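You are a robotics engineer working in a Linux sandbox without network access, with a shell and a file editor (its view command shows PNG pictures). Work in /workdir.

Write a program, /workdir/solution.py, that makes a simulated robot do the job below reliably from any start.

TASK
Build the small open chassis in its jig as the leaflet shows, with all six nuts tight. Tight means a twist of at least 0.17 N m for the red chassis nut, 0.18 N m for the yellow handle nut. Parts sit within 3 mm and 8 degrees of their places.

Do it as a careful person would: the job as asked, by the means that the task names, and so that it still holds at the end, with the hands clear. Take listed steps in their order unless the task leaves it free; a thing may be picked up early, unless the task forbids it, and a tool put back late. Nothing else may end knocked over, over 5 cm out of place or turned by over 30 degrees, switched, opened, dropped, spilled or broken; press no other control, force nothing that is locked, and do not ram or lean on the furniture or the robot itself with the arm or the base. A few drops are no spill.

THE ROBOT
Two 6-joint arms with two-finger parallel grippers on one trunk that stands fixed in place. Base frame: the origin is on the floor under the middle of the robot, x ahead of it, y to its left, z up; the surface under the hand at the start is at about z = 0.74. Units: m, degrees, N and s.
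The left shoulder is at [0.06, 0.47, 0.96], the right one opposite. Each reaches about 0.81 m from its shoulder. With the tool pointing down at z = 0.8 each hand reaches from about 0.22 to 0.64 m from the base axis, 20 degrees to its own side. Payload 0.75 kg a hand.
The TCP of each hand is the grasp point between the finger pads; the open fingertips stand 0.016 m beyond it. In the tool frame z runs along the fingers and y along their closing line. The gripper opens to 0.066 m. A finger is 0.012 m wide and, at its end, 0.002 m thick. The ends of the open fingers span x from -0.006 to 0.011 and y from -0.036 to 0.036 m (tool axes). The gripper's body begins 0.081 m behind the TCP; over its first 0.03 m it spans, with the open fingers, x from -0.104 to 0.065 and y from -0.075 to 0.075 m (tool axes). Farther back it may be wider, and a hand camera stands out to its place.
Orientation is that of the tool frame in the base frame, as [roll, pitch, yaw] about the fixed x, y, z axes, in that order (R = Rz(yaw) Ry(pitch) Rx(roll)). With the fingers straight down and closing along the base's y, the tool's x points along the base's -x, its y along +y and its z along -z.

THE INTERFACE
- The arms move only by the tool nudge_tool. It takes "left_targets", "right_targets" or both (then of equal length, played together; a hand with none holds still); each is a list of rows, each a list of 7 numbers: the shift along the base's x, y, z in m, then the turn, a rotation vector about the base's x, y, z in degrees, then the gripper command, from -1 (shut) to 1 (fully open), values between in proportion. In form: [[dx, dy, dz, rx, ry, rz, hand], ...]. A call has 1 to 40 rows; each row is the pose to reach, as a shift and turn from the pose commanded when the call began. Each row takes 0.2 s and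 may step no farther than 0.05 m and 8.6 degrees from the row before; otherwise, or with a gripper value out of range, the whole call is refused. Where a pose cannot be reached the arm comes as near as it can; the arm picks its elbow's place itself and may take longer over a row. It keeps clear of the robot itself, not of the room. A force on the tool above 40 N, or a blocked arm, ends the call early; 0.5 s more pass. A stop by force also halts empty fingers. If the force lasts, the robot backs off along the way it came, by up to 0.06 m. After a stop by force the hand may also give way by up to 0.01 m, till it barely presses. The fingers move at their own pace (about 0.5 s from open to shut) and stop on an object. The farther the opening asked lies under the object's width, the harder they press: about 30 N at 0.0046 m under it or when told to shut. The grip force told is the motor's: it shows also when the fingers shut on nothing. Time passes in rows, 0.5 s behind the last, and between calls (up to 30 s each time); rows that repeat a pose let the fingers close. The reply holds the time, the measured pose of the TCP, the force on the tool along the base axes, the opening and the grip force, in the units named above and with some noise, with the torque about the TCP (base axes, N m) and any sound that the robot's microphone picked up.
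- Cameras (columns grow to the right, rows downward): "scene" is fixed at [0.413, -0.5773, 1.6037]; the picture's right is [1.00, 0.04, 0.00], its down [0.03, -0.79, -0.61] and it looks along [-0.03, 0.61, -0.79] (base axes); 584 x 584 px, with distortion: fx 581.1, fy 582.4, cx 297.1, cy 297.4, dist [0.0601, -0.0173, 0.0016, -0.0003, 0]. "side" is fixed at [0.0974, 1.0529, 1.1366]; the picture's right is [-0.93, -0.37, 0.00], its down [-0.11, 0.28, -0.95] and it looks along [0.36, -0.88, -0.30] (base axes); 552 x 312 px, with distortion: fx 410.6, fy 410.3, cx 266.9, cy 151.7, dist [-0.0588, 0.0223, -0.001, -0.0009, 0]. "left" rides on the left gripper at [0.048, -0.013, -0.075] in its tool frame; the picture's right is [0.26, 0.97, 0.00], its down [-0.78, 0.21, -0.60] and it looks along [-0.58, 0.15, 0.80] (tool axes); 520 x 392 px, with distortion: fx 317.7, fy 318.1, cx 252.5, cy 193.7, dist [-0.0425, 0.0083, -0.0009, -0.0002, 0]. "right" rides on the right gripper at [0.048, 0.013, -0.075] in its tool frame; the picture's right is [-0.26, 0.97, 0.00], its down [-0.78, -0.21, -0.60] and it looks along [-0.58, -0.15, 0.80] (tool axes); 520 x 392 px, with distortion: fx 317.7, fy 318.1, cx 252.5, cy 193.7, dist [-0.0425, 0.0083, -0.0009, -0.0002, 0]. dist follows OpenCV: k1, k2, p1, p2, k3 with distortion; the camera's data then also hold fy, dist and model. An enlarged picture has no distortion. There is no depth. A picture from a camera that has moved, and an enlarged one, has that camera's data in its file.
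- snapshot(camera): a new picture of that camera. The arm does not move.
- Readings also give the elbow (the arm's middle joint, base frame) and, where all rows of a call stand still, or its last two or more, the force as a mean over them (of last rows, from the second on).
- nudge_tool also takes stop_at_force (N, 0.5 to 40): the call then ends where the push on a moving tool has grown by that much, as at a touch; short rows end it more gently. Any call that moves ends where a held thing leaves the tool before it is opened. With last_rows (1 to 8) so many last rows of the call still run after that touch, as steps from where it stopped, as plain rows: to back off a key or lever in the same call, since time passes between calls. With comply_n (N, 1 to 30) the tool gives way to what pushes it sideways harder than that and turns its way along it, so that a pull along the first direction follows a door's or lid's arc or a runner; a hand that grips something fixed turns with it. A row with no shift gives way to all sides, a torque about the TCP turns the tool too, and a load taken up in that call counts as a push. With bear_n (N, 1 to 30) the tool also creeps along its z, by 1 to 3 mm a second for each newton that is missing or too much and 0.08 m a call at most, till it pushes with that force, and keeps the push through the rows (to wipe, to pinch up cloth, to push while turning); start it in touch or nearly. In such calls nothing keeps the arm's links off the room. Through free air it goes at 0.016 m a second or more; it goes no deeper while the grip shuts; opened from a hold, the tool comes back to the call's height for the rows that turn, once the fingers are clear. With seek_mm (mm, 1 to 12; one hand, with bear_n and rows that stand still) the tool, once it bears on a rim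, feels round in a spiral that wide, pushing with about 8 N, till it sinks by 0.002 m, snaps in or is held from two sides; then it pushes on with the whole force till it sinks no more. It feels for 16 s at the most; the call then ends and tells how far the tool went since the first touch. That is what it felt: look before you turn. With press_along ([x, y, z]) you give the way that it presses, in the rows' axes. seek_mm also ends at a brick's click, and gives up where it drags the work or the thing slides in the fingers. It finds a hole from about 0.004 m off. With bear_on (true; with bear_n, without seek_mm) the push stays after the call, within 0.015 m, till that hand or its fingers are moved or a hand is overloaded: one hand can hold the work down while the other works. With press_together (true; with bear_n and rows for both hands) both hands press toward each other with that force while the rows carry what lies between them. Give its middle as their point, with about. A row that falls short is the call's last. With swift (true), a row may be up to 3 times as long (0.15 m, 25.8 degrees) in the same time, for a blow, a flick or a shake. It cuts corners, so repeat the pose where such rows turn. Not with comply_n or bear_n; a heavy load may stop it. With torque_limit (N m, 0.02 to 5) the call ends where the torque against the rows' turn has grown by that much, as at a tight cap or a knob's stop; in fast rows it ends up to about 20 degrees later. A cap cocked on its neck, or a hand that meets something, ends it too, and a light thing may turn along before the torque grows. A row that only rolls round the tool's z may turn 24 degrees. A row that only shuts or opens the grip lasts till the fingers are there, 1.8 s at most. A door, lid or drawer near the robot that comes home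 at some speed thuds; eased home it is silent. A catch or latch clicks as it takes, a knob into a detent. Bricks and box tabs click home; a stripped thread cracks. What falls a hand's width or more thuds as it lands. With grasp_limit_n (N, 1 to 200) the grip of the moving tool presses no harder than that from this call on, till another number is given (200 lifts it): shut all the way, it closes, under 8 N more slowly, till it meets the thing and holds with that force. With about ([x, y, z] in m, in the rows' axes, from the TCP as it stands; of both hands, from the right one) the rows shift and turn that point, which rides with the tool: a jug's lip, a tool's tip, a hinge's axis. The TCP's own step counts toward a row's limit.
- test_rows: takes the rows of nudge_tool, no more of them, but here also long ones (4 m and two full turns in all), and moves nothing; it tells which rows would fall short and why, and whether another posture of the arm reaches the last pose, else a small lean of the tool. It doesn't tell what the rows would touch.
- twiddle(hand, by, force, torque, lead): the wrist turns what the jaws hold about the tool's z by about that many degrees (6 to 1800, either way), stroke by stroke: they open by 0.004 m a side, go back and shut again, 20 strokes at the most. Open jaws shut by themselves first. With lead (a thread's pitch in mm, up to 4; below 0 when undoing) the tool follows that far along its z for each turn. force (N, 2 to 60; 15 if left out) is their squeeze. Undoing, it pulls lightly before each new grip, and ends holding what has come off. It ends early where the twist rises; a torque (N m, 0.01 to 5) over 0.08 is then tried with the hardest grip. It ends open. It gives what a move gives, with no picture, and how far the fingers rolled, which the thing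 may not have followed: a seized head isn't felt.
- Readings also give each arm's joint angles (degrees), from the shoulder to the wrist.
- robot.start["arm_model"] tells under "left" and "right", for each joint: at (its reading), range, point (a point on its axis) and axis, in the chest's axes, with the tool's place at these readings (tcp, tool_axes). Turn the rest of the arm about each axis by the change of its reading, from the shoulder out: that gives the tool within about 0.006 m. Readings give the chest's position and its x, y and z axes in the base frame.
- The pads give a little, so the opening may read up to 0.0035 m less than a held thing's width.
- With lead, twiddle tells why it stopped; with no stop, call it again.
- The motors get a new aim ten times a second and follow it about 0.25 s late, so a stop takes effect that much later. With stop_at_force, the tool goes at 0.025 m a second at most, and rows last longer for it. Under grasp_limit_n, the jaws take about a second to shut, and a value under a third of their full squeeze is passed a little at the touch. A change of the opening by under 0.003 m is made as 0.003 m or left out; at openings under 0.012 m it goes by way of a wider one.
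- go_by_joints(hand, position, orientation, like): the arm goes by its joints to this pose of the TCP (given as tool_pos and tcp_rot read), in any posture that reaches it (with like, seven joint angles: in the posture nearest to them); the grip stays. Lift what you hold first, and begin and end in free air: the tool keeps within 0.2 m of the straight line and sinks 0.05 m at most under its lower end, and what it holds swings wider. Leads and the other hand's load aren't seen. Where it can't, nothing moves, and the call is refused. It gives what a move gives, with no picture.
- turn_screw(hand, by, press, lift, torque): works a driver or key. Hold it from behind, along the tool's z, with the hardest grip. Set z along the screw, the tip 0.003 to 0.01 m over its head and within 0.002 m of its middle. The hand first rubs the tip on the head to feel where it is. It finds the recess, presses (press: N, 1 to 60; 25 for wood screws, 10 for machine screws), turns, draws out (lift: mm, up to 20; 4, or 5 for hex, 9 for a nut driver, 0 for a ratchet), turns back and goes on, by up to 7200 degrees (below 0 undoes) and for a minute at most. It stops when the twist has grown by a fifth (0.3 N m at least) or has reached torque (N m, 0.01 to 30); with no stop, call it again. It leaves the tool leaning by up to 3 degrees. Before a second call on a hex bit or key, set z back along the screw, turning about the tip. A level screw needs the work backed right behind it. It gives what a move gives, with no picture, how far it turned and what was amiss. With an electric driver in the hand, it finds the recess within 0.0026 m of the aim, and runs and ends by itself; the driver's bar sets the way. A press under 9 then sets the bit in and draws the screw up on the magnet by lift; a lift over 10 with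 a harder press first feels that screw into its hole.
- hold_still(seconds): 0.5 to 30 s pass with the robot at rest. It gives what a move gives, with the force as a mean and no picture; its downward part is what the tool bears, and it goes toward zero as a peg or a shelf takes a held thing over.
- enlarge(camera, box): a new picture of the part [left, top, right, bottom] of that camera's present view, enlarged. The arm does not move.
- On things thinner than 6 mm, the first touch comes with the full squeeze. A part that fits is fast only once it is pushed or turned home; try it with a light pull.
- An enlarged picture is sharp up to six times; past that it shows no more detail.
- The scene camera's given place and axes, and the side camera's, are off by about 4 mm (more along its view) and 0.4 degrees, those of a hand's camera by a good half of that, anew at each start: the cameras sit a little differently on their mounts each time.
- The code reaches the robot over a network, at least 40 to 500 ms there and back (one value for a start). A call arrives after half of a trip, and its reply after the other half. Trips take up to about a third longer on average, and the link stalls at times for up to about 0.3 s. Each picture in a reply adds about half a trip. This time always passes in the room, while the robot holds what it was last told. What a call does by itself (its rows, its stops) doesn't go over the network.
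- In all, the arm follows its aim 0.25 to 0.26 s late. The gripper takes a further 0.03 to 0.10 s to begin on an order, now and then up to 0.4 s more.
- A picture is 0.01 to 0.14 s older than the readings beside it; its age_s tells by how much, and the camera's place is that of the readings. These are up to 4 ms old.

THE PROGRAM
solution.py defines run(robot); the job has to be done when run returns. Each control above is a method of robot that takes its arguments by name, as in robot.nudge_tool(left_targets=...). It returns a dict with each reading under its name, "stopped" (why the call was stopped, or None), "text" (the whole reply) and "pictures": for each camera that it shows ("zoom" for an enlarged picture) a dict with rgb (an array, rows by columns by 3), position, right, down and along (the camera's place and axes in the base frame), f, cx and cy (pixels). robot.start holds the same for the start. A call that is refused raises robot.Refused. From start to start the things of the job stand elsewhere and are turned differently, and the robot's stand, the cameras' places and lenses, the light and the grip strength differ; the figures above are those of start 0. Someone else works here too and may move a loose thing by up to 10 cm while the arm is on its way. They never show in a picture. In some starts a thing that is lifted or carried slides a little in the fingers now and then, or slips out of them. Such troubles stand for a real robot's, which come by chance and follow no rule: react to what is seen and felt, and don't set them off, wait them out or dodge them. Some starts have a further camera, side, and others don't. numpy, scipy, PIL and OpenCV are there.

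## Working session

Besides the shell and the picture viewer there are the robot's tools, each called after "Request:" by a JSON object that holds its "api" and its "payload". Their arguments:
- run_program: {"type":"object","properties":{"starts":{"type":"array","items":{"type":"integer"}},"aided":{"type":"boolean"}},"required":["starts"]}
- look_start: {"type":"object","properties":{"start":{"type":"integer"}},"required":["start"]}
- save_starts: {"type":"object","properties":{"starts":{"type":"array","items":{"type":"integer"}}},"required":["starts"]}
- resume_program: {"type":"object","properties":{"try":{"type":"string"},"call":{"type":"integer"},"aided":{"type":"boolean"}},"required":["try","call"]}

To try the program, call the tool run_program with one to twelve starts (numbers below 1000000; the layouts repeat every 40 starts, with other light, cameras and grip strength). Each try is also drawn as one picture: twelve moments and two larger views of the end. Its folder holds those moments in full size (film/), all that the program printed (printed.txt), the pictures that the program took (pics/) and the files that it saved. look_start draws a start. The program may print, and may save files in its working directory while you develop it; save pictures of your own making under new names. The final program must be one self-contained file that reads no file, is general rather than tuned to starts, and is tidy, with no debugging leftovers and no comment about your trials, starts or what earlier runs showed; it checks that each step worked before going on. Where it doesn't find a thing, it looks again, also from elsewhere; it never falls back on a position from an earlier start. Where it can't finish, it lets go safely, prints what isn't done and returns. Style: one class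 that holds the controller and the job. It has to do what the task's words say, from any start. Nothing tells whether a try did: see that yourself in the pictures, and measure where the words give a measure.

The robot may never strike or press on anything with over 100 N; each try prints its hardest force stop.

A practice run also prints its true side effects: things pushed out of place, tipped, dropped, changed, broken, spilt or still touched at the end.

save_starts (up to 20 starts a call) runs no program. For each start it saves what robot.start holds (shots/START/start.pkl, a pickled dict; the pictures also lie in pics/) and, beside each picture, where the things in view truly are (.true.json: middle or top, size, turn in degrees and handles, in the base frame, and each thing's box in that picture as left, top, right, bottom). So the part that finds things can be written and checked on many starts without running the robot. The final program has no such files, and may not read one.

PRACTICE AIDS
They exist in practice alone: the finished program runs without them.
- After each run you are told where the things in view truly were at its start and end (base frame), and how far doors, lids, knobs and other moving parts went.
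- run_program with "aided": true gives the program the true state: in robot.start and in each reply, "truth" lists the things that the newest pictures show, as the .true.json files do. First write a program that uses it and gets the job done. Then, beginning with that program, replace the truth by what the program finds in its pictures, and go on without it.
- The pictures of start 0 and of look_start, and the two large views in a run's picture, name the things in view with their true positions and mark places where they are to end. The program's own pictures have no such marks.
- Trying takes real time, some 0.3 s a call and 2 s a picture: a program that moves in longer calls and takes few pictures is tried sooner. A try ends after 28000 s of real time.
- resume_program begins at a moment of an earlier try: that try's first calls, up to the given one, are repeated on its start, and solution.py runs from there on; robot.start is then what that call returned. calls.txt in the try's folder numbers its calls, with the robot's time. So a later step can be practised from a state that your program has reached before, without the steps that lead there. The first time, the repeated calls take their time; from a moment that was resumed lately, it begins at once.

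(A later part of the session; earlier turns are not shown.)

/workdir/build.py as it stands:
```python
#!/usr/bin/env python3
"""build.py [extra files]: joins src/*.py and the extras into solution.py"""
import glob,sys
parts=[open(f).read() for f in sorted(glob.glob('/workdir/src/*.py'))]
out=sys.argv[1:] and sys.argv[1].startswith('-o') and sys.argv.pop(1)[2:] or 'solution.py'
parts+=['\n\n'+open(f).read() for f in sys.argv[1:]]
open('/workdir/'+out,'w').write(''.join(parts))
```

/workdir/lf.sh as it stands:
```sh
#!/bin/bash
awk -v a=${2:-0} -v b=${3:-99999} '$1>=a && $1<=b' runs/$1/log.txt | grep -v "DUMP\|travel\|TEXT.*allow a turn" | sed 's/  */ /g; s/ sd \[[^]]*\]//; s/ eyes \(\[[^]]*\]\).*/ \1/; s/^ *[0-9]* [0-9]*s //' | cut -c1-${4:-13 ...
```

Request:
{"api": "run_program", "payload": {"starts": [241,244,247,250,253,256,275,279]}}

```text
start 241: the program ran to its end; ended at 3374 s after 1821 calls; force stops 0; side effects: none; picture: runs/043_start241/film.png
truly, at the start (base frame, m): chassis foot middle [0.307, 0.385, 0.773], turned -105.0 degrees; chassis foot middle [0.318, -0.036, 0.773], turned 148.0 degrees; chassis foot middle [0.315, 0.193, 0.773], turned 136.0 degrees; chassis foot middle [0.372, 0.023, 0.773], turned -156.0 degrees; long black rail middle [0.434, 0.33, 0.755], turned -171.0 degrees; black cross rail middle [0.49, 0.461, 0.791], turned -2.0 degrees; silver upright middle [0.565, 0.591, 0.77], turned 69.0 degrees; blue board carrier middle [0.491, -0.119, 0.748], turned -2.0 degrees; long black rail middle [0.457, 0.393, 0.755], turned -174.0 degrees; black cross rail middle [0.598, 0.526, 0.791], turned 8.0 degrees; silver upright middle [0.384, 0.469, 0.77], turned -13.0 degrees; blue board carrier middle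 [0.366, -0.147, 0.748], turned 97.0 degrees; orange carrying handle middle [0.461, -0.031, 0.758], turned 6.0 degrees; red chassis nut middle [0.478, -0.257, 0.747], turned 15.0 degrees; red chassis nut middle [0.302, -0.222, 0.747], turned -143.0 degrees; red chassis nut middle [0.318, -0.153, 0.747], turned 100.0 degrees
truly, at the end (base frame, m): chassis foot middle [0.54, 0.24, 0.781], turned -92.0 degrees; chassis foot middle [0.54, 0.06, 0.781], turned 178.0 degrees; chassis foot middle [0.42, 0.06, 0.781], turned 88.0 degrees; chassis foot middle [0.42, 0.24, 0.781], turned 178.0 degrees; long black rail middle [0.42, 0.15, 0.778], turned 90.0 degrees; black cross rail middle [0.48, 0.06, 0.834], turned 0.0 degrees; silver upright middle [0.479, 0.06, 0.833], turned 90.0 degrees; blue board carrier middle [0.479, 0.185, 0.791], turned 180.0 degrees; long black rail middle [0.539, 0.149, 0.778], turned 90.0 degrees; black cross rail middle [0.479, 0.24, 0.834], turned 0.0 degrees; silver upright middle [0.48, 0.239, 0.833], turned 0.0 degrees; blue board carrier middle [0.48, 0.114, 0.791], turned 180.0 degrees; orange carrying handle middle [0.479, 0.15, 0.881], turned -90.0 degrees; red chassis nut middle [0.42, 0.06, 0.81], turned 24.0 degrees; red chassis nut middle [0.54, 0.24, 0.81], turned -118.0 degrees; red chassis nut middle [0.54, 0.06, 0.81], turned 83.0 degrees
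300 527s stopped in row 4 (left hand): the held thing left the tool; the commanded pose is now the measured one
The chassis is built and its six nuts are tight.
end 1819 3374.2 19 6

start 244: the program ran to its end; ended at 2580 s after 1656 calls; force stops 0; side effects: none; picture: runs/043_start244/film.png
truly, at the start (base frame, m): chassis foot middle [0.283, -0.075, 0.773], turned -156.0 degrees; chassis foot middle [0.246, 0.155, 0.773], turned 85.0 degrees; chassis foot middle [0.291, 0.074, 0.773], turned -92.0 degrees; chassis foot middle [0.316, -0.305, 0.773], turned 10.0 degrees; long black rail middle [0.393, 0.153, 0.755], turned 2.0 degrees; black cross rail middle [0.472, 0.259, 0.791], turned -4.0 degrees; silver upright middle [0.351, 0.428, 0.77], turned -157.0 degrees; blue board carrier middle [0.445, -0.236, 0.748], turned -1.0 degrees; long black rail middle [0.413, 0.206, 0.755], turned 0.0 degrees; black cross rail middle [0.476, 0.346, 0.791], turned 15.0 degrees; silver upright middle [0.342, 0.319, 0.77], turned 49.0 degrees; blue board carrier middle [0.424, -0.307, 0.748], turned -21.0 degrees; orange carrying handle middle [0.416, -0.186, 0.758], turned -2.0 degrees; red chassis nut middle [0.648, -0.336, 0.747], turned -38.0 degrees; red chassis nut middle [0.271, -0.382, 0.747], turned 14.0 degrees; red chassis nut middle [0.265, -0.222, 0.747], turned -153.0 degrees
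truly, at the end (base frame, m): chassis foot middle [0.37, -0.09, 0.781], turned -92.0 degrees; chassis foot middle [0.37, 0.09, 0.781], turned -1.0 degrees; chassis foot middle [0.49, 0.09, 0.781], turned -90.0 degrees; chassis foot middle [0.49, -0.09, 0.781], turned -2.0 degrees; long black rail middle [0.371, 0.0, 0.778], turned -90.0 degrees; black cross rail middle [0.43, -0.09, 0.834], turned -180.0 degrees; silver upright middle [0.43, 0.089, 0.833], turned 90.0 degrees; blue board carrier middle [0.431, -0.035, 0.791], turned 0.0 degrees; long black rail middle [0.49, -0.001, 0.778], turned -90.0 degrees; black cross rail middle [0.43, 0.089, 0.834], turned 0.0 degrees; silver upright middle [0.431, -0.089, 0.833], turned -90.0 degrees; blue board carrier middle [0.431, 0.035, 0.791], turned 0.0 degrees; orange carrying handle middle [0.43, -0.001, 0.881], turned 90.0 degrees; red chassis nut middle [0.49, 0.09, 0.81], turned 11.0 degrees; red chassis nut middle [0.37, -0.09, 0.81], turned 15.0 degrees; red chassis nut middle [0.37, 0.09, 0.81], turned 152.0 degrees
638 972s stopped in row 9 (right hand): the held thing left the tool; the commanded pose is now the measured one
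The chassis is built and its six nuts are tight.
end 1654 2580.2 19 6

start 247: the program ran to its end; ended at 3720 s after 2206 calls; force stops 0; side effects: none; picture: runs/043_start247/film.png
truly, at the start (base frame, m): chassis foot middle [0.479, 0.255, 0.773], turned 34.0 degrees; chassis foot middle [0.311, 0.329, 0.773], turned -6.0 degrees; chassis foot middle [0.531, -0.331, 0.773], turned -115.0 degrees; chassis foot middle [0.316, -0.042, 0.773], turned 12.0 degrees; long black rail middle [0.374, 0.107, 0.755], turned 18.0 degrees; black cross rail middle [0.633, 0.24, 0.791], turned 7.0 degrees; silver upright middle [0.416, 0.303, 0.77], turned 53.0 degrees; blue board carrier middle [0.443, -0.27, 0.748], turned -8.0 degrees; long black rail middle [0.437, 0.176, 0.755], turned -1.0 degrees; black cross rail middle [0.62, 0.319, 0.791], turned -29.0 degrees; silver upright middle [0.345, 0.24, 0.77], turned 25.0 degrees; blue board carrier middle [0.504, -0.451, 0.748], turned -101.0 degrees; orange carrying handle middle [0.46, -0.222, 0.758], turned 0.0 degrees; red chassis nut middle [0.308, -0.122, 0.747], turned 15.0 degrees; red chassis nut middle [0.323, -0.304, 0.747], turned 49.0 degrees; red chassis nut middle [0.645, -0.343, 0.747], turned 92.0 degrees
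truly, at the end (base frame, m): chassis foot middle [0.54, 0.04, 0.781], turned -1.0 degrees; chassis foot middle [0.42, 0.04, 0.781], turned -92.0 degrees; chassis foot middle [0.42, -0.14, 0.781], turned -91.0 degrees; chassis foot middle [0.54, -0.14, 0.781], turned -91.0 degrees; long black rail middle [0.541, -0.051, 0.778], turned 90.0 degrees; black cross rail middle [0.481, -0.14, 0.834], turned -179.0 degrees; silver upright middle [0.481, -0.14, 0.833], turned 0.0 degrees; blue board carrier middle [0.481, -0.015, 0.791], turned -1.0 degrees; long black rail middle [0.421, -0.05, 0.778], turned -90.0 degrees; black cross rail middle [0.48, 0.039, 0.834], turned 0.0 degrees; silver upright middle [0.48, 0.038, 0.833], turned 0.0 degrees; blue board carrier middle [0.481, -0.085, 0.791], turned -180.0 degrees; orange carrying handle middle [0.48, -0.05, 0.881], turned 90.0 degrees; red chassis nut middle [0.54, 0.04, 0.81], turned -21.0 degrees; red chassis nut middle [0.42, -0.14, 0.81], turned 4.0 degrees; red chassis nut middle [0.42, 0.04, 0.81], turned 122.0 degrees
168 356s stopped in row 5 (right hand): the held thing left the tool; the commanded pose is now the measured one
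190 414s stopped in row 4 (right hand): the held thing left the tool; the commanded pose is now the measured one
348 654s the long rail has not stayed in its place
850 1465s the red nut has not come tight
884 1515s the red nut has not come tight
The chassis is built and its six nuts are tight.
end 2200 3719.9 19 6

start 250: the program ran to its end; ended at 4143 s after 2036 calls; force stops 0; side effects: none; picture: runs/043_start250/film.png
truly, at the start (base frame, m): chassis foot middle [0.328, 0.405, 0.773], turned -133.0 degrees; chassis foot middle [0.261, 0.15, 0.773], turned 6.0 degrees; chassis foot middle [0.253, -0.162, 0.773], turned -170.0 degrees; chassis foot middle [0.311, -0.158, 0.773], turned -24.0 degrees; long black rail middle [0.386, 0.286, 0.755], turned -3.0 degrees; black cross rail middle [0.512, 0.391, 0.791], turned 0.0 degrees; silver upright middle [0.23, 0.391, 0.77], turned 61.0 degrees; blue board carrier middle [0.434, -0.13, 0.748], turned -5.0 degrees; long black rail middle [0.408, 0.342, 0.755], turned 3.0 degrees; black cross rail middle [0.465, 0.452, 0.791], turned 2.0 degrees; silver upright middle [0.352, 0.571, 0.77], turned 77.0 degrees; blue board carrier middle [0.461, -0.189, 0.748], turned 11.0 degrees; orange carrying handle middle [0.333, -0.028, 0.758], turned 169.0 degrees; red chassis nut middle [0.45, -0.303, 0.747], turned 113.0 degrees; red chassis nut middle [0.399, -0.276, 0.747], turned 20.0 degrees; red chassis nut middle [0.634, -0.161, 0.747], turned 40.0 degrees
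truly, at the end (base frame, m): chassis foot middle [0.37, 0.01, 0.781], turned 178.0 degrees; chassis foot middle [0.49, 0.01, 0.781], turned 88.0 degrees; chassis foot middle [0.37, 0.19, 0.781], turned 178.0 degrees; chassis foot middle [0.49, 0.19, 0.781], turned -2.0 degrees; long black rail middle [0.371, 0.099, 0.778], turned -90.0 degrees; black cross rail middle [0.431, 0.189, 0.834], turned 0.0 degrees; silver upright middle [0.431, 0.189, 0.833], turned 90.0 degrees; blue board carrier middle [0.431, 0.065, 0.791], turned 0.0 degrees; long black rail middle [0.49, 0.099, 0.778], turned -90.0 degrees; black cross rail middle [0.429, 0.009, 0.834], turned 0.0 degrees; silver upright middle [0.43, 0.009, 0.833], turned 1.0 degrees; blue board carrier middle [0.431, 0.134, 0.791], turned 179.0 degrees; orange carrying handle middle [0.431, 0.098, 0.881], turned 90.0 degrees; red chassis nut middle [0.37, 0.01, 0.81], turned 125.0 degrees; red chassis nut middle [0.49, 0.19, 0.81], turned 49.0 degrees; red chassis nut middle [0.37, 0.19, 0.81], turned 65.0 degrees
363 718s the cross rail does not go down onto its seat
1810 3656s the yellow nut has not come tight
1993 4037s the yellow nut has not come tight
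The chassis is built and its six nuts are tight.
end 2032 4143.2 19 6

start 253: the program ran to its end; ended at 4770 s after 2517 calls; force stops 0; side effects: none; picture: runs/043_start253/film.png
truly, at the start (base frame, m): chassis foot middle [0.34, 0.294, 0.773], turned 135.0 degrees; chassis foot middle [0.353, 0.358, 0.773], turned 144.0 degrees; chassis foot middle [0.365, 0.237, 0.773], turned -1.0 degrees; chassis foot middle [0.377, 0.113, 0.773], turned -42.0 degrees; long black rail middle [0.482, 0.162, 0.755], turned 4.0 degrees; black cross rail middle [0.463, 0.294, 0.791], turned 2.0 degrees; silver upright middle [0.661, 0.336, 0.77], turned 62.0 degrees; blue board carrier middle [0.5, -0.254, 0.748], turned 151.0 degrees; long black rail middle [0.509, 0.228, 0.755], turned 2.0 degrees; black cross rail middle [0.507, 0.356, 0.791], turned 6.0 degrees; silver upright middle [0.4, 0.38, 0.77], turned 49.0 degrees; blue board carrier middle [0.429, -0.441, 0.748], turned 18.0 degrees; orange carrying handle middle [0.488, -0.161, 0.758], turned -7.0 degrees; red chassis nut middle [0.591, -0.45, 0.747], turned -154.0 degrees; red chassis nut middle [0.463, -0.335, 0.747], turned 137.0 degrees; red chassis nut middle [0.403, -0.326, 0.747], turned -150.0 degrees
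truly, at the end (base frame, m): chassis foot middle [0.59, -0.09, 0.781], turned 89.0 degrees; chassis foot middle [0.47, -0.09, 0.781], turned 178.0 degrees; chassis foot middle [0.47, 0.09, 0.781], turned -1.0 degrees; chassis foot middle [0.59, 0.09, 0.781], turned -1.0 degrees; long black rail middle [0.59, -0.001, 0.778], turned -90.0 degrees; black cross rail middle [0.529, 0.089, 0.834], turned 0.0 degrees; silver upright middle [0.53, 0.089, 0.833], turned 90.0 degrees; blue board carrier middle [0.53, 0.035, 0.791], turned 180.0 degrees; long black rail middle [0.471, -0.001, 0.778], turned 90.0 degrees; black cross rail middle [0.53, -0.089, 0.834], turned 180.0 degrees; silver upright middle [0.531, -0.089, 0.833], turned -1.0 degrees; blue board carrier middle [0.53, -0.035, 0.791], turned 180.0 degrees; orange carrying handle middle [0.529, 0.0, 0.881], turned 90.0 degrees; red chassis nut middle [0.59, -0.09, 0.81], turned -140.0 degrees; red chassis nut middle [0.47, 0.09, 0.81], turned -146.0 degrees; red chassis nut middle [0.59, 0.09, 0.81], turned -134.0 degrees
1245 2459s stopped in row 18 (right hand): the held thing left the tool; the commanded pose is now the measured one
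1633 3145s the upright does not go down onto its seat
1849 3478s the hand's camera does not see the yellow nut
2477 4704s the yellow nut has not come tight
The chassis is built and its six nuts are tight.
end 2512 4769.4 19 6

start 256: the program ran to its end; ended at 3872 s after 1860 calls; force stops 0; side effects: none; picture: runs/043_start256/film.png
truly, at the start (base frame, m): chassis foot middle [0.252, 0.395, 0.773], turned -59.0 degrees; chassis foot middle [0.305, 0.225, 0.773], turned -66.0 degrees; chassis foot middle [0.277, -0.189, 0.773], turned 127.0 degrees; chassis foot middle [0.243, -0.075, 0.773], turned 64.0 degrees; long black rail middle [0.384, 0.285, 0.755], turned 0.0 degrees; black cross rail middle [0.492, 0.399, 0.791], turned -9.0 degrees; silver upright middle [0.377, 0.523, 0.77], turned 28.0 degrees; blue board carrier middle [0.437, -0.134, 0.748], turned 4.0 degrees; long black rail middle [0.318, 0.339, 0.755], turned -173.0 degrees; black cross rail middle [0.543, 0.467, 0.791], turned -13.0 degrees; silver upright middle [0.258, 0.515, 0.77], turned -20.0 degrees; blue board carrier middle [0.482, -0.208, 0.748], turned 2.0 degrees; orange carrying handle middle [0.405, -0.056, 0.758], turned -14.0 degrees; red chassis nut middle [0.332, -0.182, 0.747], turned -31.0 degrees; red chassis nut middle [0.389, -0.257, 0.747], turned -39.0 degrees; red chassis nut middle [0.276, -0.314, 0.747], turned -77.0 degrees
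truly, at the end (base frame, m): chassis foot middle [0.49, 0.19, 0.781], turned -92.0 degrees; chassis foot middle [0.49, 0.01, 0.781], turned -91.0 degrees; chassis foot middle [0.37, 0.01, 0.781], turned 179.0 degrees; chassis foot middle [0.37, 0.19, 0.781], turned 178.0 degrees; long black rail middle [0.49, 0.099, 0.778], turned -90.0 degrees; black cross rail middle [0.429, 0.009, 0.834], turned 0.0 degrees; silver upright middle [0.43, 0.009, 0.833], turned -90.0 degrees; blue board carrier middle [0.431, 0.065, 0.791], turned 0.0 degrees; long black rail middle [0.37, 0.099, 0.778], turned 90.0 degrees; black cross rail middle [0.431, 0.189, 0.834], turned 0.0 degrees; silver upright middle [0.431, 0.189, 0.833], turned 0.0 degrees; blue board carrier middle [0.431, 0.134, 0.791], turned 179.0 degrees; orange carrying handle middle [0.431, 0.099, 0.881], turned -90.0 degrees; red chassis nut middle [0.49, 0.19, 0.81], turned -57.0 degrees; red chassis nut middle [0.49, 0.01, 0.81], turned -14.0 degrees; red chassis nut middle [0.37, 0.01, 0.81], turned -67.0 degrees
271 561s the long rail has not stayed in its place
846 1718s stopped in row 6 (left hand): the held thing left the tool; the commanded pose is now the measured one
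1820 3768s the yellow nut has not come tight
The chassis is built and its six nuts are tight.
end 1856 3871.4 19 6

start 275: the program ran to its end; ended at 3698 s after 1697 calls; force stops 4, the hardest at 45 N; side effects: none; picture: runs/043_start275/film.png
truly, at the start (base frame, m): chassis foot middle [0.329, 0.001, 0.773], turned 77.0 degrees; chassis foot middle [0.573, 0.292, 0.773], turned -64.0 degrees; chassis foot middle [0.302, 0.161, 0.773], turned 115.0 degrees; chassis foot middle [0.302, -0.201, 0.773], turned 161.0 degrees; long black rail middle [0.482, 0.222, 0.755], turned -7.0 degrees; black cross rail middle [0.548, 0.348, 0.791], turned -6.0 degrees; silver upright middle [0.389, 0.36, 0.77], turned -45.0 degrees; blue board carrier middle [0.389, -0.243, 0.748], turned -94.0 degrees; long black rail middle [0.427, 0.275, 0.755], turned -2.0 degrees; black cross rail middle [0.627, 0.398, 0.791], turned -6.0 degrees; silver upright middle [0.323, 0.367, 0.77], turned -81.0 degrees; blue board carrier middle [0.626, -0.337, 0.748], turned 132.0 degrees; orange carrying handle middle [0.476, -0.129, 0.758], turned 8.0 degrees; red chassis nut middle [0.45, -0.375, 0.747], turned -66.0 degrees; red chassis nut middle [0.585, -0.224, 0.747], turned 139.0 degrees; red chassis nut middle [0.448, -0.256, 0.747], turned 132.0 degrees
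truly, at the end (base frame, m): chassis foot middle [0.202, 0.191, 0.745], turned -62.0 degrees; chassis foot middle [0.39, 0.141, 0.763], turned -89.0 degrees; chassis foot middle [0.289, 0.036, 0.775], turned 28.0 degrees; chassis foot middle [0.395, -0.039, 0.762], turned 90.0 degrees; long black rail middle [0.245, 0.112, 0.756], turned 119.0 degrees; black cross rail middle [0.251, 0.228, 0.795], turned 29.0 degrees; silver upright middle [0.389, 0.36, 0.77], turned -45.0 degrees; blue board carrier middle [0.389, -0.243, 0.748], turned -94.0 degrees; long black rail middle [0.393, 0.051, 0.762], turned -90.0 degrees; black cross rail middle [0.308, 0.099, 0.819], turned -112.0 degrees; silver upright middle [0.323, 0.367, 0.77], turned -81.0 degrees; blue board carrier middle [0.626, -0.337, 0.748], turned 132.0 degrees; orange carrying handle middle [0.476, -0.129, 0.758], turned 8.0 degrees; red chassis nut middle [0.45, -0.375, 0.747], turned -66.0 degrees; red chassis nut middle [0.201, 0.196, 0.773], turned -13.0 degrees; red chassis nut middle [0.448, -0.256, 0.747], turned 132.0 degrees
288 572s the hand's camera does not see the long rail
357 703s stopped in row 4 (left hand): the held thing left the tool; the commanded pose is now the measured one
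403 811s the cross rail has left the right hand
431 907s stopped in row 4 (right hand): the held thing left the tool; the commanded pose is now the measured one
614 1288s the cross rail does not go down onto its seat
1048 2128s the red nut has not stayed in its place
1259 2485s the red nut has not come tight
1443 3039s stopped in row 3 (left hand): the force on the tool passed its limit at 40 N (the readings are from after the stop); the commanded pose is now the mea
1446 3044s stopped in row 5 (left hand): the force on the tool passed its limit at 40 N (the readings are from after the stop); the commanded pose is now the mea
1503 3155s stopped in row 9 (left hand): the force on the tool passed its limit at 40 N (the readings are from after the stop); the commanded pose is now the mea
1577 3303s stopped in row 5 (left hand): the force on the tool passed its limit at 45 N (the readings are from after the stop); the commanded pose is now the mea
1600 3376s the right hand is held up on its way
1610 3402s the hand's camera does not see the cross rail
1623 3455s the cross rail is not where it was
1631 3495s the cross rail is not where it was
1654 3617s the hand's camera does not see the cross rail
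1668 3643s the left hand is held up on its way
1678 3686s the cross rail is not where it was
Not done: 1 x cross rail not in place; 2 x red nut not in place; 2 x board carrier not in place; 2 x upright not in place; 1 x handle not in place; 2 x yellow nut not in place
end 1679 3697.8 9 2

start 279: the program ran to its end; ended at 3904 s after 2245 calls; force stops 0; side effects: none; picture: runs/043_start279/film.png
truly, at the start (base frame, m): chassis foot middle [0.368, 0.056, 0.773], turned -12.0 degrees; chassis foot middle [0.606, 0.142, 0.773], turned -9.0 degrees; chassis foot middle [0.373, -0.368, 0.773], turned -140.0 degrees; chassis foot middle [0.373, -0.181, 0.773], turned 176.0 degrees; long black rail middle [0.51, 0.187, 0.755], turned -1.0 degrees; black cross rail middle [0.55, 0.291, 0.791], turned -2.0 degrees; silver upright middle [0.516, 0.396, 0.77], turned -98.0 degrees; blue board carrier middle [0.411, -0.227, 0.748], turned -2.0 degrees; long black rail middle [0.505, 0.245, 0.755], turned -2.0 degrees; black cross rail middle [0.619, 0.333, 0.791], turned -3.0 degrees; silver upright middle [0.457, 0.442, 0.77], turned 87.0 degrees; blue board carrier middle [0.562, -0.29, 0.748], turned -23.0 degrees; orange carrying handle middle [0.511, -0.163, 0.758], turned 5.0 degrees; red chassis nut middle [0.674, -0.425, 0.747], turned -21.0 degrees; red chassis nut middle [0.503, -0.419, 0.747], turned 28.0 degrees; red chassis nut middle [0.361, -0.098, 0.747], turned -52.0 degrees
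truly, at the end (base frame, m): chassis foot middle [0.59, 0.09, 0.781], turned -2.0 degrees; chassis foot middle [0.47, 0.09, 0.781], turned -2.0 degrees; chassis foot middle [0.47, -0.09, 0.781], turned 178.0 degrees; chassis foot middle [0.59, -0.09, 0.781], turned 180.0 degrees; long black rail middle [0.59, 0.0, 0.778], turned -90.0 degrees; black cross rail middle [0.53, 0.089, 0.834], turned 0.0 degrees; silver upright middle [0.53, 0.09, 0.833], turned 0.0 degrees; blue board carrier middle [0.53, -0.035, 0.791], turned 0.0 degrees; long black rail middle [0.47, -0.001, 0.778], turned -90.0 degrees; black cross rail middle [0.531, -0.09, 0.834], turned -180.0 degrees; silver upright middle [0.531, -0.089, 0.833], turned 1.0 degrees; blue board carrier middle [0.531, 0.035, 0.791], turned 1.0 degrees; orange carrying handle middle [0.53, 0.0, 0.881], turned 90.0 degrees; red chassis nut middle [0.59, -0.09, 0.81], turned 23.0 degrees; red chassis nut middle [0.47, 0.09, 0.81], turned 111.0 degrees; red chassis nut middle [0.59, 0.09, 0.81], turned -57.0 degrees
1159 2090s stopped in row 12 (left hand): the held thing left the tool; the commanded pose is now the measured one
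The chassis is built and its six nuts are tight.
end 2243 3903.8 19 6
```

```bash
cd /workdir && python3 build.py && cmp solution.py solution_042.py && echo restored; cat lg.sh; ./lg.sh 043_start275 560 1450 170 | grep -v "settle\|felt" | cut -c1-175 | tail -95
```

```text
restored
#!/bin/bash
# lg.sh run from to : compact log
awk -v a=${2:-0} -v b=${3:-99999} '$1>=a && $1<=b' runs/$1/log.txt | grep -v "DUMP\|travel\|  fit[0-9]\|TEXT.*allow a turn" | sed 's/  */ /g' | cut -c1-${4:-150}
 598 1253s measured cross [0.5 -0.7 1.9 -0.5 0.6 -0.2] F [-2.6 2.6 10.0] gap 19.0
 599 1259s wriggled
 602 1260s measured cross [0.7 -0.8 1.7 -0.5 0.5 -0.3] F [-7.4 8.3 10.5] gap 19.0
 603 1268s wriggled
 606 1269s measured cross [0.7 -1.3 2.0 -0.4 0.5 0.0] F [0.1 -0.6 13.8] gap 19.0
 607 1277s wriggled
 610 1278s measured cross [0.8 -1.3 1.8 -0.3 0.5 -0.3] F [-2.1 1.3 12.3] gap 19.0
 611 1286s wriggled
 614 1288s measured cross [0.8 -1.4 1.7 -0.4 0.6 -0.1] F [1.5 -3.2 14.1] gap 19.0
 614 1288s SETBACK RuntimeError('the cross rail does not go down onto its seat') < build:2297 next_step:2438 next_step:2262 deliver:2401 deliver:1977 insert:2002 push_hom
 620 1298s measured cross [0.4 -2.0 43.7 1.0 -0.7 0.0] F [1.6 -1.5 3.0] gap 19.0
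 629 1312s measured cross [1.9 0.2 38.4 0.4 0.2 -0.2] F [9.8 -9.9 -4.5] gap 19.0
 636 1320s measured cross [1.2 0.8 32.2 1.1 0.1 -0.3] F [-0.7 0.8 2.7] gap 19.0
 639 1324s measured cross [0.2 1.1 29.8 1.2 0.3 -0.2] F [-2.6 2.4 2.1] gap 19.0
 642 1327s measured cross [0.6 -0.9 0.5 -0.1 0.3 -0.4] F [2.2 -2.9 8.7] gap 19.0
 646 1332s measured cross [-0.1 -1.5 1.1 0.0 0.6 0.6] F [0.0 -0.9 -7.0] gap 26.2
 646 1332s DELIVERED cross [0.6 89.1 42.6 -0.0 -0.0 179.9] True
 650 1345s INSPECT cross 1 0.65 0.64
 651 1347s PLAN red right cost 1.0 w 24.0 tip [0.0 0.0 8.1] lean 25 from [105.1 -273.9 0.0 0.0 0.0 -50.6] to [60.0 -90.0 62.6 0.0 0.0 0.0] 0.0s
 663 1373s picked gap 21.4 sq 33.0 tips in part [0.2 0.7 10.4]
 667 1379s measured red [-0.4 2.3 26.3 0.1 -0.7 0.5] F [2.2 1.2 4.7] gap 21.4
 677 1390s measured red [1.4 1.2 18.9 0.4 -0.4 0.1] F [0.7 0.5 4.8] gap 21.4
 684 1399s measured red [-0.5 -0.4 10.8 -0.0 0.2 0.3] F [-3.5 -1.6 3.3] gap 21.4
 687 1401s measured red [0.9 0.5 -0.5 -0.3 0.5 -0.3] F [7.2 5.2 8.1] gap 21.4
 691 1406s measured red [0.0 0.2 6.3 -0.0 -0.5 0.2] F [14.7 12.2 -4.0] gap 30.3
 691 1406s DELIVERED red [60.1 -89.8 68.8 0.0 0.0 -14.8] True
 692 1409s STROKES right lean 40 -258 45
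 695 1414s measured red [-0.2 0.4 6.8 -0.2 -0.2 -0.1] F [-0.2 -1.0 4.0] gap 30.3
 704 1430s measured red [0.2 0.0 6.0 0.3 -0.5 0.4] F [-11.5 -7.4 1.9] gap 30.3
 770 1574s measured red [0.0 -0.1 4.0 0.3 -0.6 0.8] F [-21.1 -11.2 2.4] gap 30.9
 836 1718s measured red [0.0 0.1 2.1 0.4 -0.6 1.0] F [-7.6 -3.1 2.0] gap 30.9
 882 1817s measured red [-0.2 -0.0 0.6 0.4 -0.6 1.5] F [-21.4 -10.9 1.5] gap 30.9
 941 1915s PULLED True
 945 1918s measured red [-0.6 0.1 0.3 0.3 -0.3 1.6] F [12.9 10.9 -6.0] gap 31.3
 945 1918s TIGHT red [59.5 -89.8 62.9 0.3 -0.3 -13.4]
 946 1920s PLAN red right cost 0.1 w 24.0 tip [0.0 0.0 6.0] lean 0 from [46.3 -334.1 0.0 0.0 0.0 -50.4] to [-150.0 -40.1 -0.0 0.0 0.0 0.0] relay 3.0s
 958 1944s picked gap 21.4 sq 32.9 tips in part [0.4 1.1 7.4]
 962 1951s measured red [0.5 -0.7 14.0 0.7 -0.7 -0.1] F [0.6 0.2 3.4] gap 21.1
 966 1958s DELIVERED red [-149.4 -40.1 -0.0 0.0 0.0 -15.2] False
 967 1960s PLAN red left cost 0.3 w 24.0 tip [0.0 0.0 6.9] lean 10 from [-149.4 -40.1 -0.0 0.0 0.0 -15.2] to [60.0 90.0 62.6 0.0 0.0 0.0] 0.0s
 982 1999s picked gap 22.1 sq 33.1 tips in part [0.7 -0.7 8.8]
 986 2005s measured red [0.1 0.1 27.5 -0.6 0.7 0.0] F [2.3 -0.8 4.4] gap 22.1
 990 2009s measured red [2.0 -0.4 18.7 -0.5 0.6 0.1] F [-0.6 0.5 -6.5] gap 22.1
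 995 2015s measured red [1.5 -0.0 15.7 -0.0 1.2 0.0] F [-9.6 7.2 6.1] gap 22.1
 998 2017s measured red [1.9 -0.8 23.1 -0.2 1.8 -0.0] F [3.4 -3.2 -6.8] gap 22.1
1002 2021s measured red [2.0 0.0 16.4 -0.6 0.8 0.3] F [6.0 -3.2 -5.7] gap 22.1
1016 2038s measured red [1.9 -0.2 15.5 0.3 1.1 0.2] F [-10.8 7.6 4.9] gap 22.1
1018 2052s wriggled
1020 2052s measured red [0.9 -0.6 8.8 1.6 1.2 0.0] F [7.7 -4.9 -4.4] gap 21.4
1023 2055s measured red [0.1 -0.5 2.3 0.9 1.2 0.1] F [13.0 -10.1 -0.9] gap 21.4
1024 2063s wriggled
1027 2064s measured red [-0.2 -0.1 2.6 1.1 0.8 0.1] F [0.3 -0.4 7.8] gap 21.4
1029 2078s wriggled
1032 2080s measured red [0.6 -0.6 2.5 2.0 1.7 0.8] F [2.9 -1.8 13.5] gap 21.4
1035 2100s wriggled
1038 2102s measured red [1.2 -1.0 2.2 2.4 1.8 0.9] F [-11.2 7.8 9.8] gap 21.4
1041 2122s wriggled
1044 2123s measured red [0.8 -0.8 2.0 2.2 1.7 0.3] F [-14.6 10.3 8.6] gap 21.4
1048 2128s measured red [-0.7 2.0 9.9 -1.2 1.1 -0.8] F [13.2 -8.7 -4.3] gap 30.3
1048 2128s SETBACK RuntimeError('the red nut has not stayed in its place') < build:2297 next_step:2438 next_step:2262 deliver:2401 deliver:1977 insert:2007
1053 2137s SURVEY [543.7 125.6 808.6] missing {} 1s
1053 2137s carrier[-91.1 -292.4 -0.0 0.0] handle[-3.7 -178.2 -0.0 0.0] red[-30.0 -424.8 -0.0 0.0] red[-31.5 -305.9 -0.0 0.0] yellow[-148.5 -340.0 -0.0 0.0] upright[-92.2 
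1054 2140s PLAN red left cost 1.1 w 24.0 tip [0.0 0.0 8.1] lean 25 from [59.8 92.2 72.4 -1.4 0.9 -15.7] to [60.0 90.0 62.6 0.0 0.0 0.0] 0.0s
1065 2158s picked gap 21.1 sq 33.4 tips in part [-0.7 0.7 9.7]
1069 2162s measured red [-0.3 -1.0 20.6 6.3 0.9 0.3] F [1.0 -1.4 2.8] gap 21.1
1073 2166s measured red [3.8 -1.0 18.0 2.5 0.9 -0.1] F [-0.3 -0.7 -2.0] gap 21.1
1088 2183s measured red [2.3 0.9 18.6 0.7 -0.0 -0.1] F [13.5 -6.9 -7.7] gap 21.1
1100 2198s measured red [0.5 2.3 8.7 1.5 0.6 -0.0] F [-2.7 1.1 2.2] gap 21.1
1103 2200s measured red [1.6 1.9 0.8 1.8 1.1 0.1] F [1.7 -0.6 6.7] gap 21.1
1107 2205s measured red [1.2 1.4 7.6 1.3 0.5 -0.1] F [11.2 -5.2 -5.2] gap 30.3
1107 2205s DELIVERED red [61.9 91.3 70.1 0.0 0.0 -15.1] True
1108 2207s STROKES left lean 10 -63 45
1111 2213s measured red [1.1 -3.4 5.6 1.3 0.5 -0.2] F [1.6 0.0 4.3] gap 30.3
1117 2224s measured red [3.0 -1.9 3.9 1.4 0.5 -0.1] F [19.0 -12.3 -3.5] gap 30.3
1184 2366s measured red [3.2 -0.7 -1.5 0.7 0.3 -0.2] F [9.1 -5.4 -4.4] gap 30.9
1255 2482s PULLED False
1259 2485s measured red [2.6 -1.0 -1.8 0.5 0.1 -0.5] F [1.3 -1.6 -6.9] gap 31.3
1259 2485s SETBACK RuntimeError('the red nut has not come tight') < build:2297 next_step:2438 next_step:2264 tighten:2421 tighten:2192
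1283 2698s SURVEY [543.2 125.5 802.6] missing {} 265s
1283 2698s carrier[-91.1 -292.4 -0.0 0.0] handle[-3.7 -178.2 -0.0 0.0] red[-30.0 -424.8 -0.0 0.0] red[-31.5 -305.9 -0.0 0.0] yellow[-148.5 -340.0 -0.0 0.0] upright[-92.2 
1284 2730s STROKES left lean 15 -52 45
1288 2741s measured red [0.1 -0.3 3.0 0.4 0.2 -0.7] F [1.0 -1.4 3.8] gap 30.9
1294 2752s measured red [-0.2 -0.2 3.5 0.6 0.1 0.1] F [11.6 -8.0 -3.9] gap 30.9
1360 2891s measured red [-0.4 0.2 1.9 0.5 0.5 0.6] F [13.1 -9.1 -3.4] gap 30.9
1382 2937s measured red [-0.4 0.2 1.3 0.4 0.5 1.0] F [15.0 -10.7 -4.3] gap 30.6
1388 2947s measured red [-0.3 0.1 0.9 0.4 0.4 1.2] F [13.2 -8.8 -3.9] gap 30.6
1426 3009s PULLED True
1430 3012s measured red [-0.1 0.2 0.8 0.2 0.5 1.5] F [0.4 -0.9 -6.7] gap 31.3
1430 3012s TIGHT red [59.8 90.2 63.3 0.1 0.5 -13.5]
1431 3014s PLAN cross left cost 1.4 w 20.0 tip [0.0 0.0 8.1] lean 25 from [14.5 49.1 42.5 -0.0 0.0 37.1] to [-0.0 90.0 42.6 0.0 0.0 0.0] 0.0s
1443 3039s STOPPED stopped in row 3 (left hand): the force on the tool passed its limit at 40 N (the readings are from after the stop); the commanded pose is now the meas
1443 3039s TEXT ['stops so far: 1, the hardest at 40 N']
1443 3039s SETBACK RuntimeError('stopped in row 3 (left hand): the force on the tool passed its limit at 40 N (the readings are from after the stop); the commanded pose i
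1446 3044s STOPPED stopped in row 5 (left hand): the force on the tool passed its limit at 40 N (the readings are from after the stop); the commanded pose is now the meas
1446 3044s SETBACK RuntimeError('stopped in row 5 (left hand): the force on the tool passed its limit at 40 N (the readings are from after the stop); the commanded pose i
```

View /workdir/runs/043_start275/film.png

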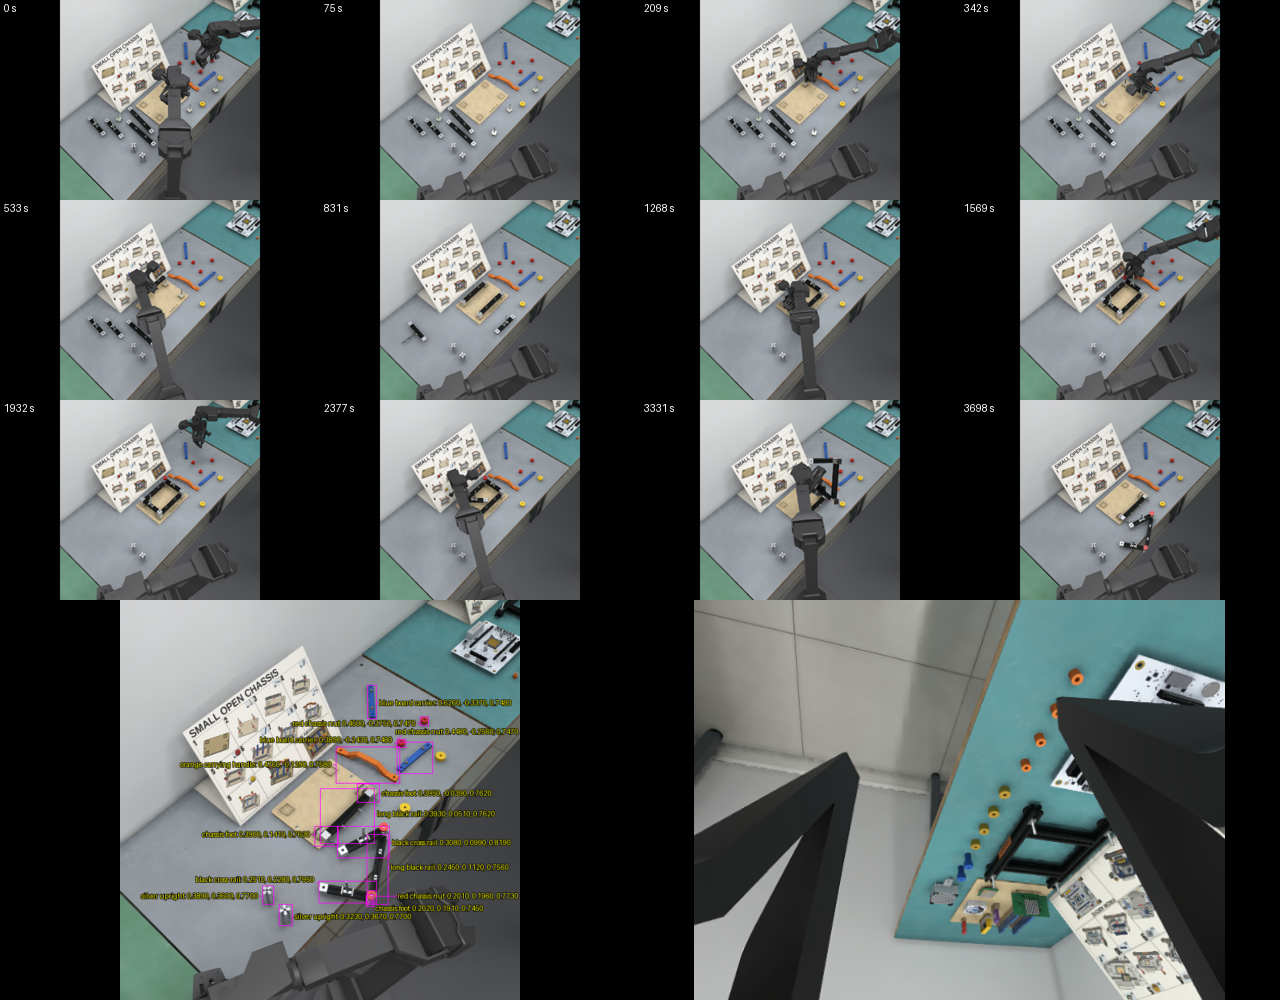

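```bash
cd /workdir && ls runs/043_start275 | grep -v "^fit\|^state" ; ls runs/043_start275/pics | wc -l; cat st.py; ./lf.sh 043_start275 1040 1290 200 | grep "fit[0-9]" | cut -c1-170
```

```text
calls.txt
film
film.png
log.txt
pics
printed.txt
replies.pkl
solution.py
728
import sys,cv2,numpy as np
d=sys.argv[1]; ims=[cv2.imread(f'runs/{d}/fit{int(k):03d}.jpg') for k in sys.argv[2:]]
w=max(i.shape[1] for i in ims); ims=[np.pad(i,((0,0),(0,w-i.shape[1]),(0,0))) for i in ims]
cv2.imwrite('/tmp/v.png',np.vstack(ims))
fit99 red m=0.72 n=90 d [-0.3 0.8 0.2 2.5 2.1 0.1] [0.66, 0.5]
fit100 red m=0.65 n=116 d [-0.7 2.0 3.9 -1.2 1.1 -0.7] [0.6, 0.46]
fit101 red m=0.61 n=109 d [0.7 -1.9 -0.0 0.0 0.0 -1.6] [0.58]
fit102 red m=0.74 n=89 d [0.2 -0.9 -1.5 6.1 1.2 0.1] [0.35, 0.25]
fit103 red m=0.73 n=89 d [1.2 -0.8 -1.5 0.5 0.0 -0.1] [0.38, 0.24]
fit104 red m=0.75 n=92 d [0.5 1.2 0.8 0.0 0.6 0.0] [0.38, 0.36]
fit105 red m=0.75 n=95 d [0.5 2.3 -1.9 0.7 0.1 -0.0] [0.4, 0.38]
fit106 red m=0.74 n=93 d [-1.0 1.6 -0.3 2.3 1.4 -0.1] [0.42, 0.31]
fit107 red m=0.68 n=121 d [1.2 1.4 1.6 1.3 0.5 -0.1] [0.51, 0.2]
fit108 red m=0.65 n=115 d [-0.8 -4.7 -2.0 1.3 0.5 -0.1] [0.55, 0.33]
fit109 red m=0.66 n=117 d [1.8 1.6 -1.7 0.1 0.1 0.1] [0.47, 0.33]
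fit110 red m=0.66 n=117 d [0.2 1.1 -3.8 -0.7 -0.3 -0.0] [0.5, 0.46]
fit111 red m=0.67 n=118 d [-0.6 -0.3 -0.2 -0.2 -0.1 -0.3] [0.53, 0.61]
fit112 red m=0.66 n=117 d [-2.4 0.7 4.8 -0.2 0.0 -0.2] [0.68, 0.59]
```

```bash
cd /workdir && python3 - <<'E'
import cv2,numpy as np
d='043_start275'
ims=[cv2.imread(f'runs/{d}/fit{k:03d}.jpg')[:, :1168] for k in (100,102,107,109,111,112)]
W=np.vstack([np.hstack(ims[i:i+2]) for i in (0,2,4)]); cv2.imwrite('/tmp/v.png',cv2.resize(W,None,fx=0.8,fy=0.8,interpolation=cv2.INTER_AREA))
E
```

```text
(no output)
```

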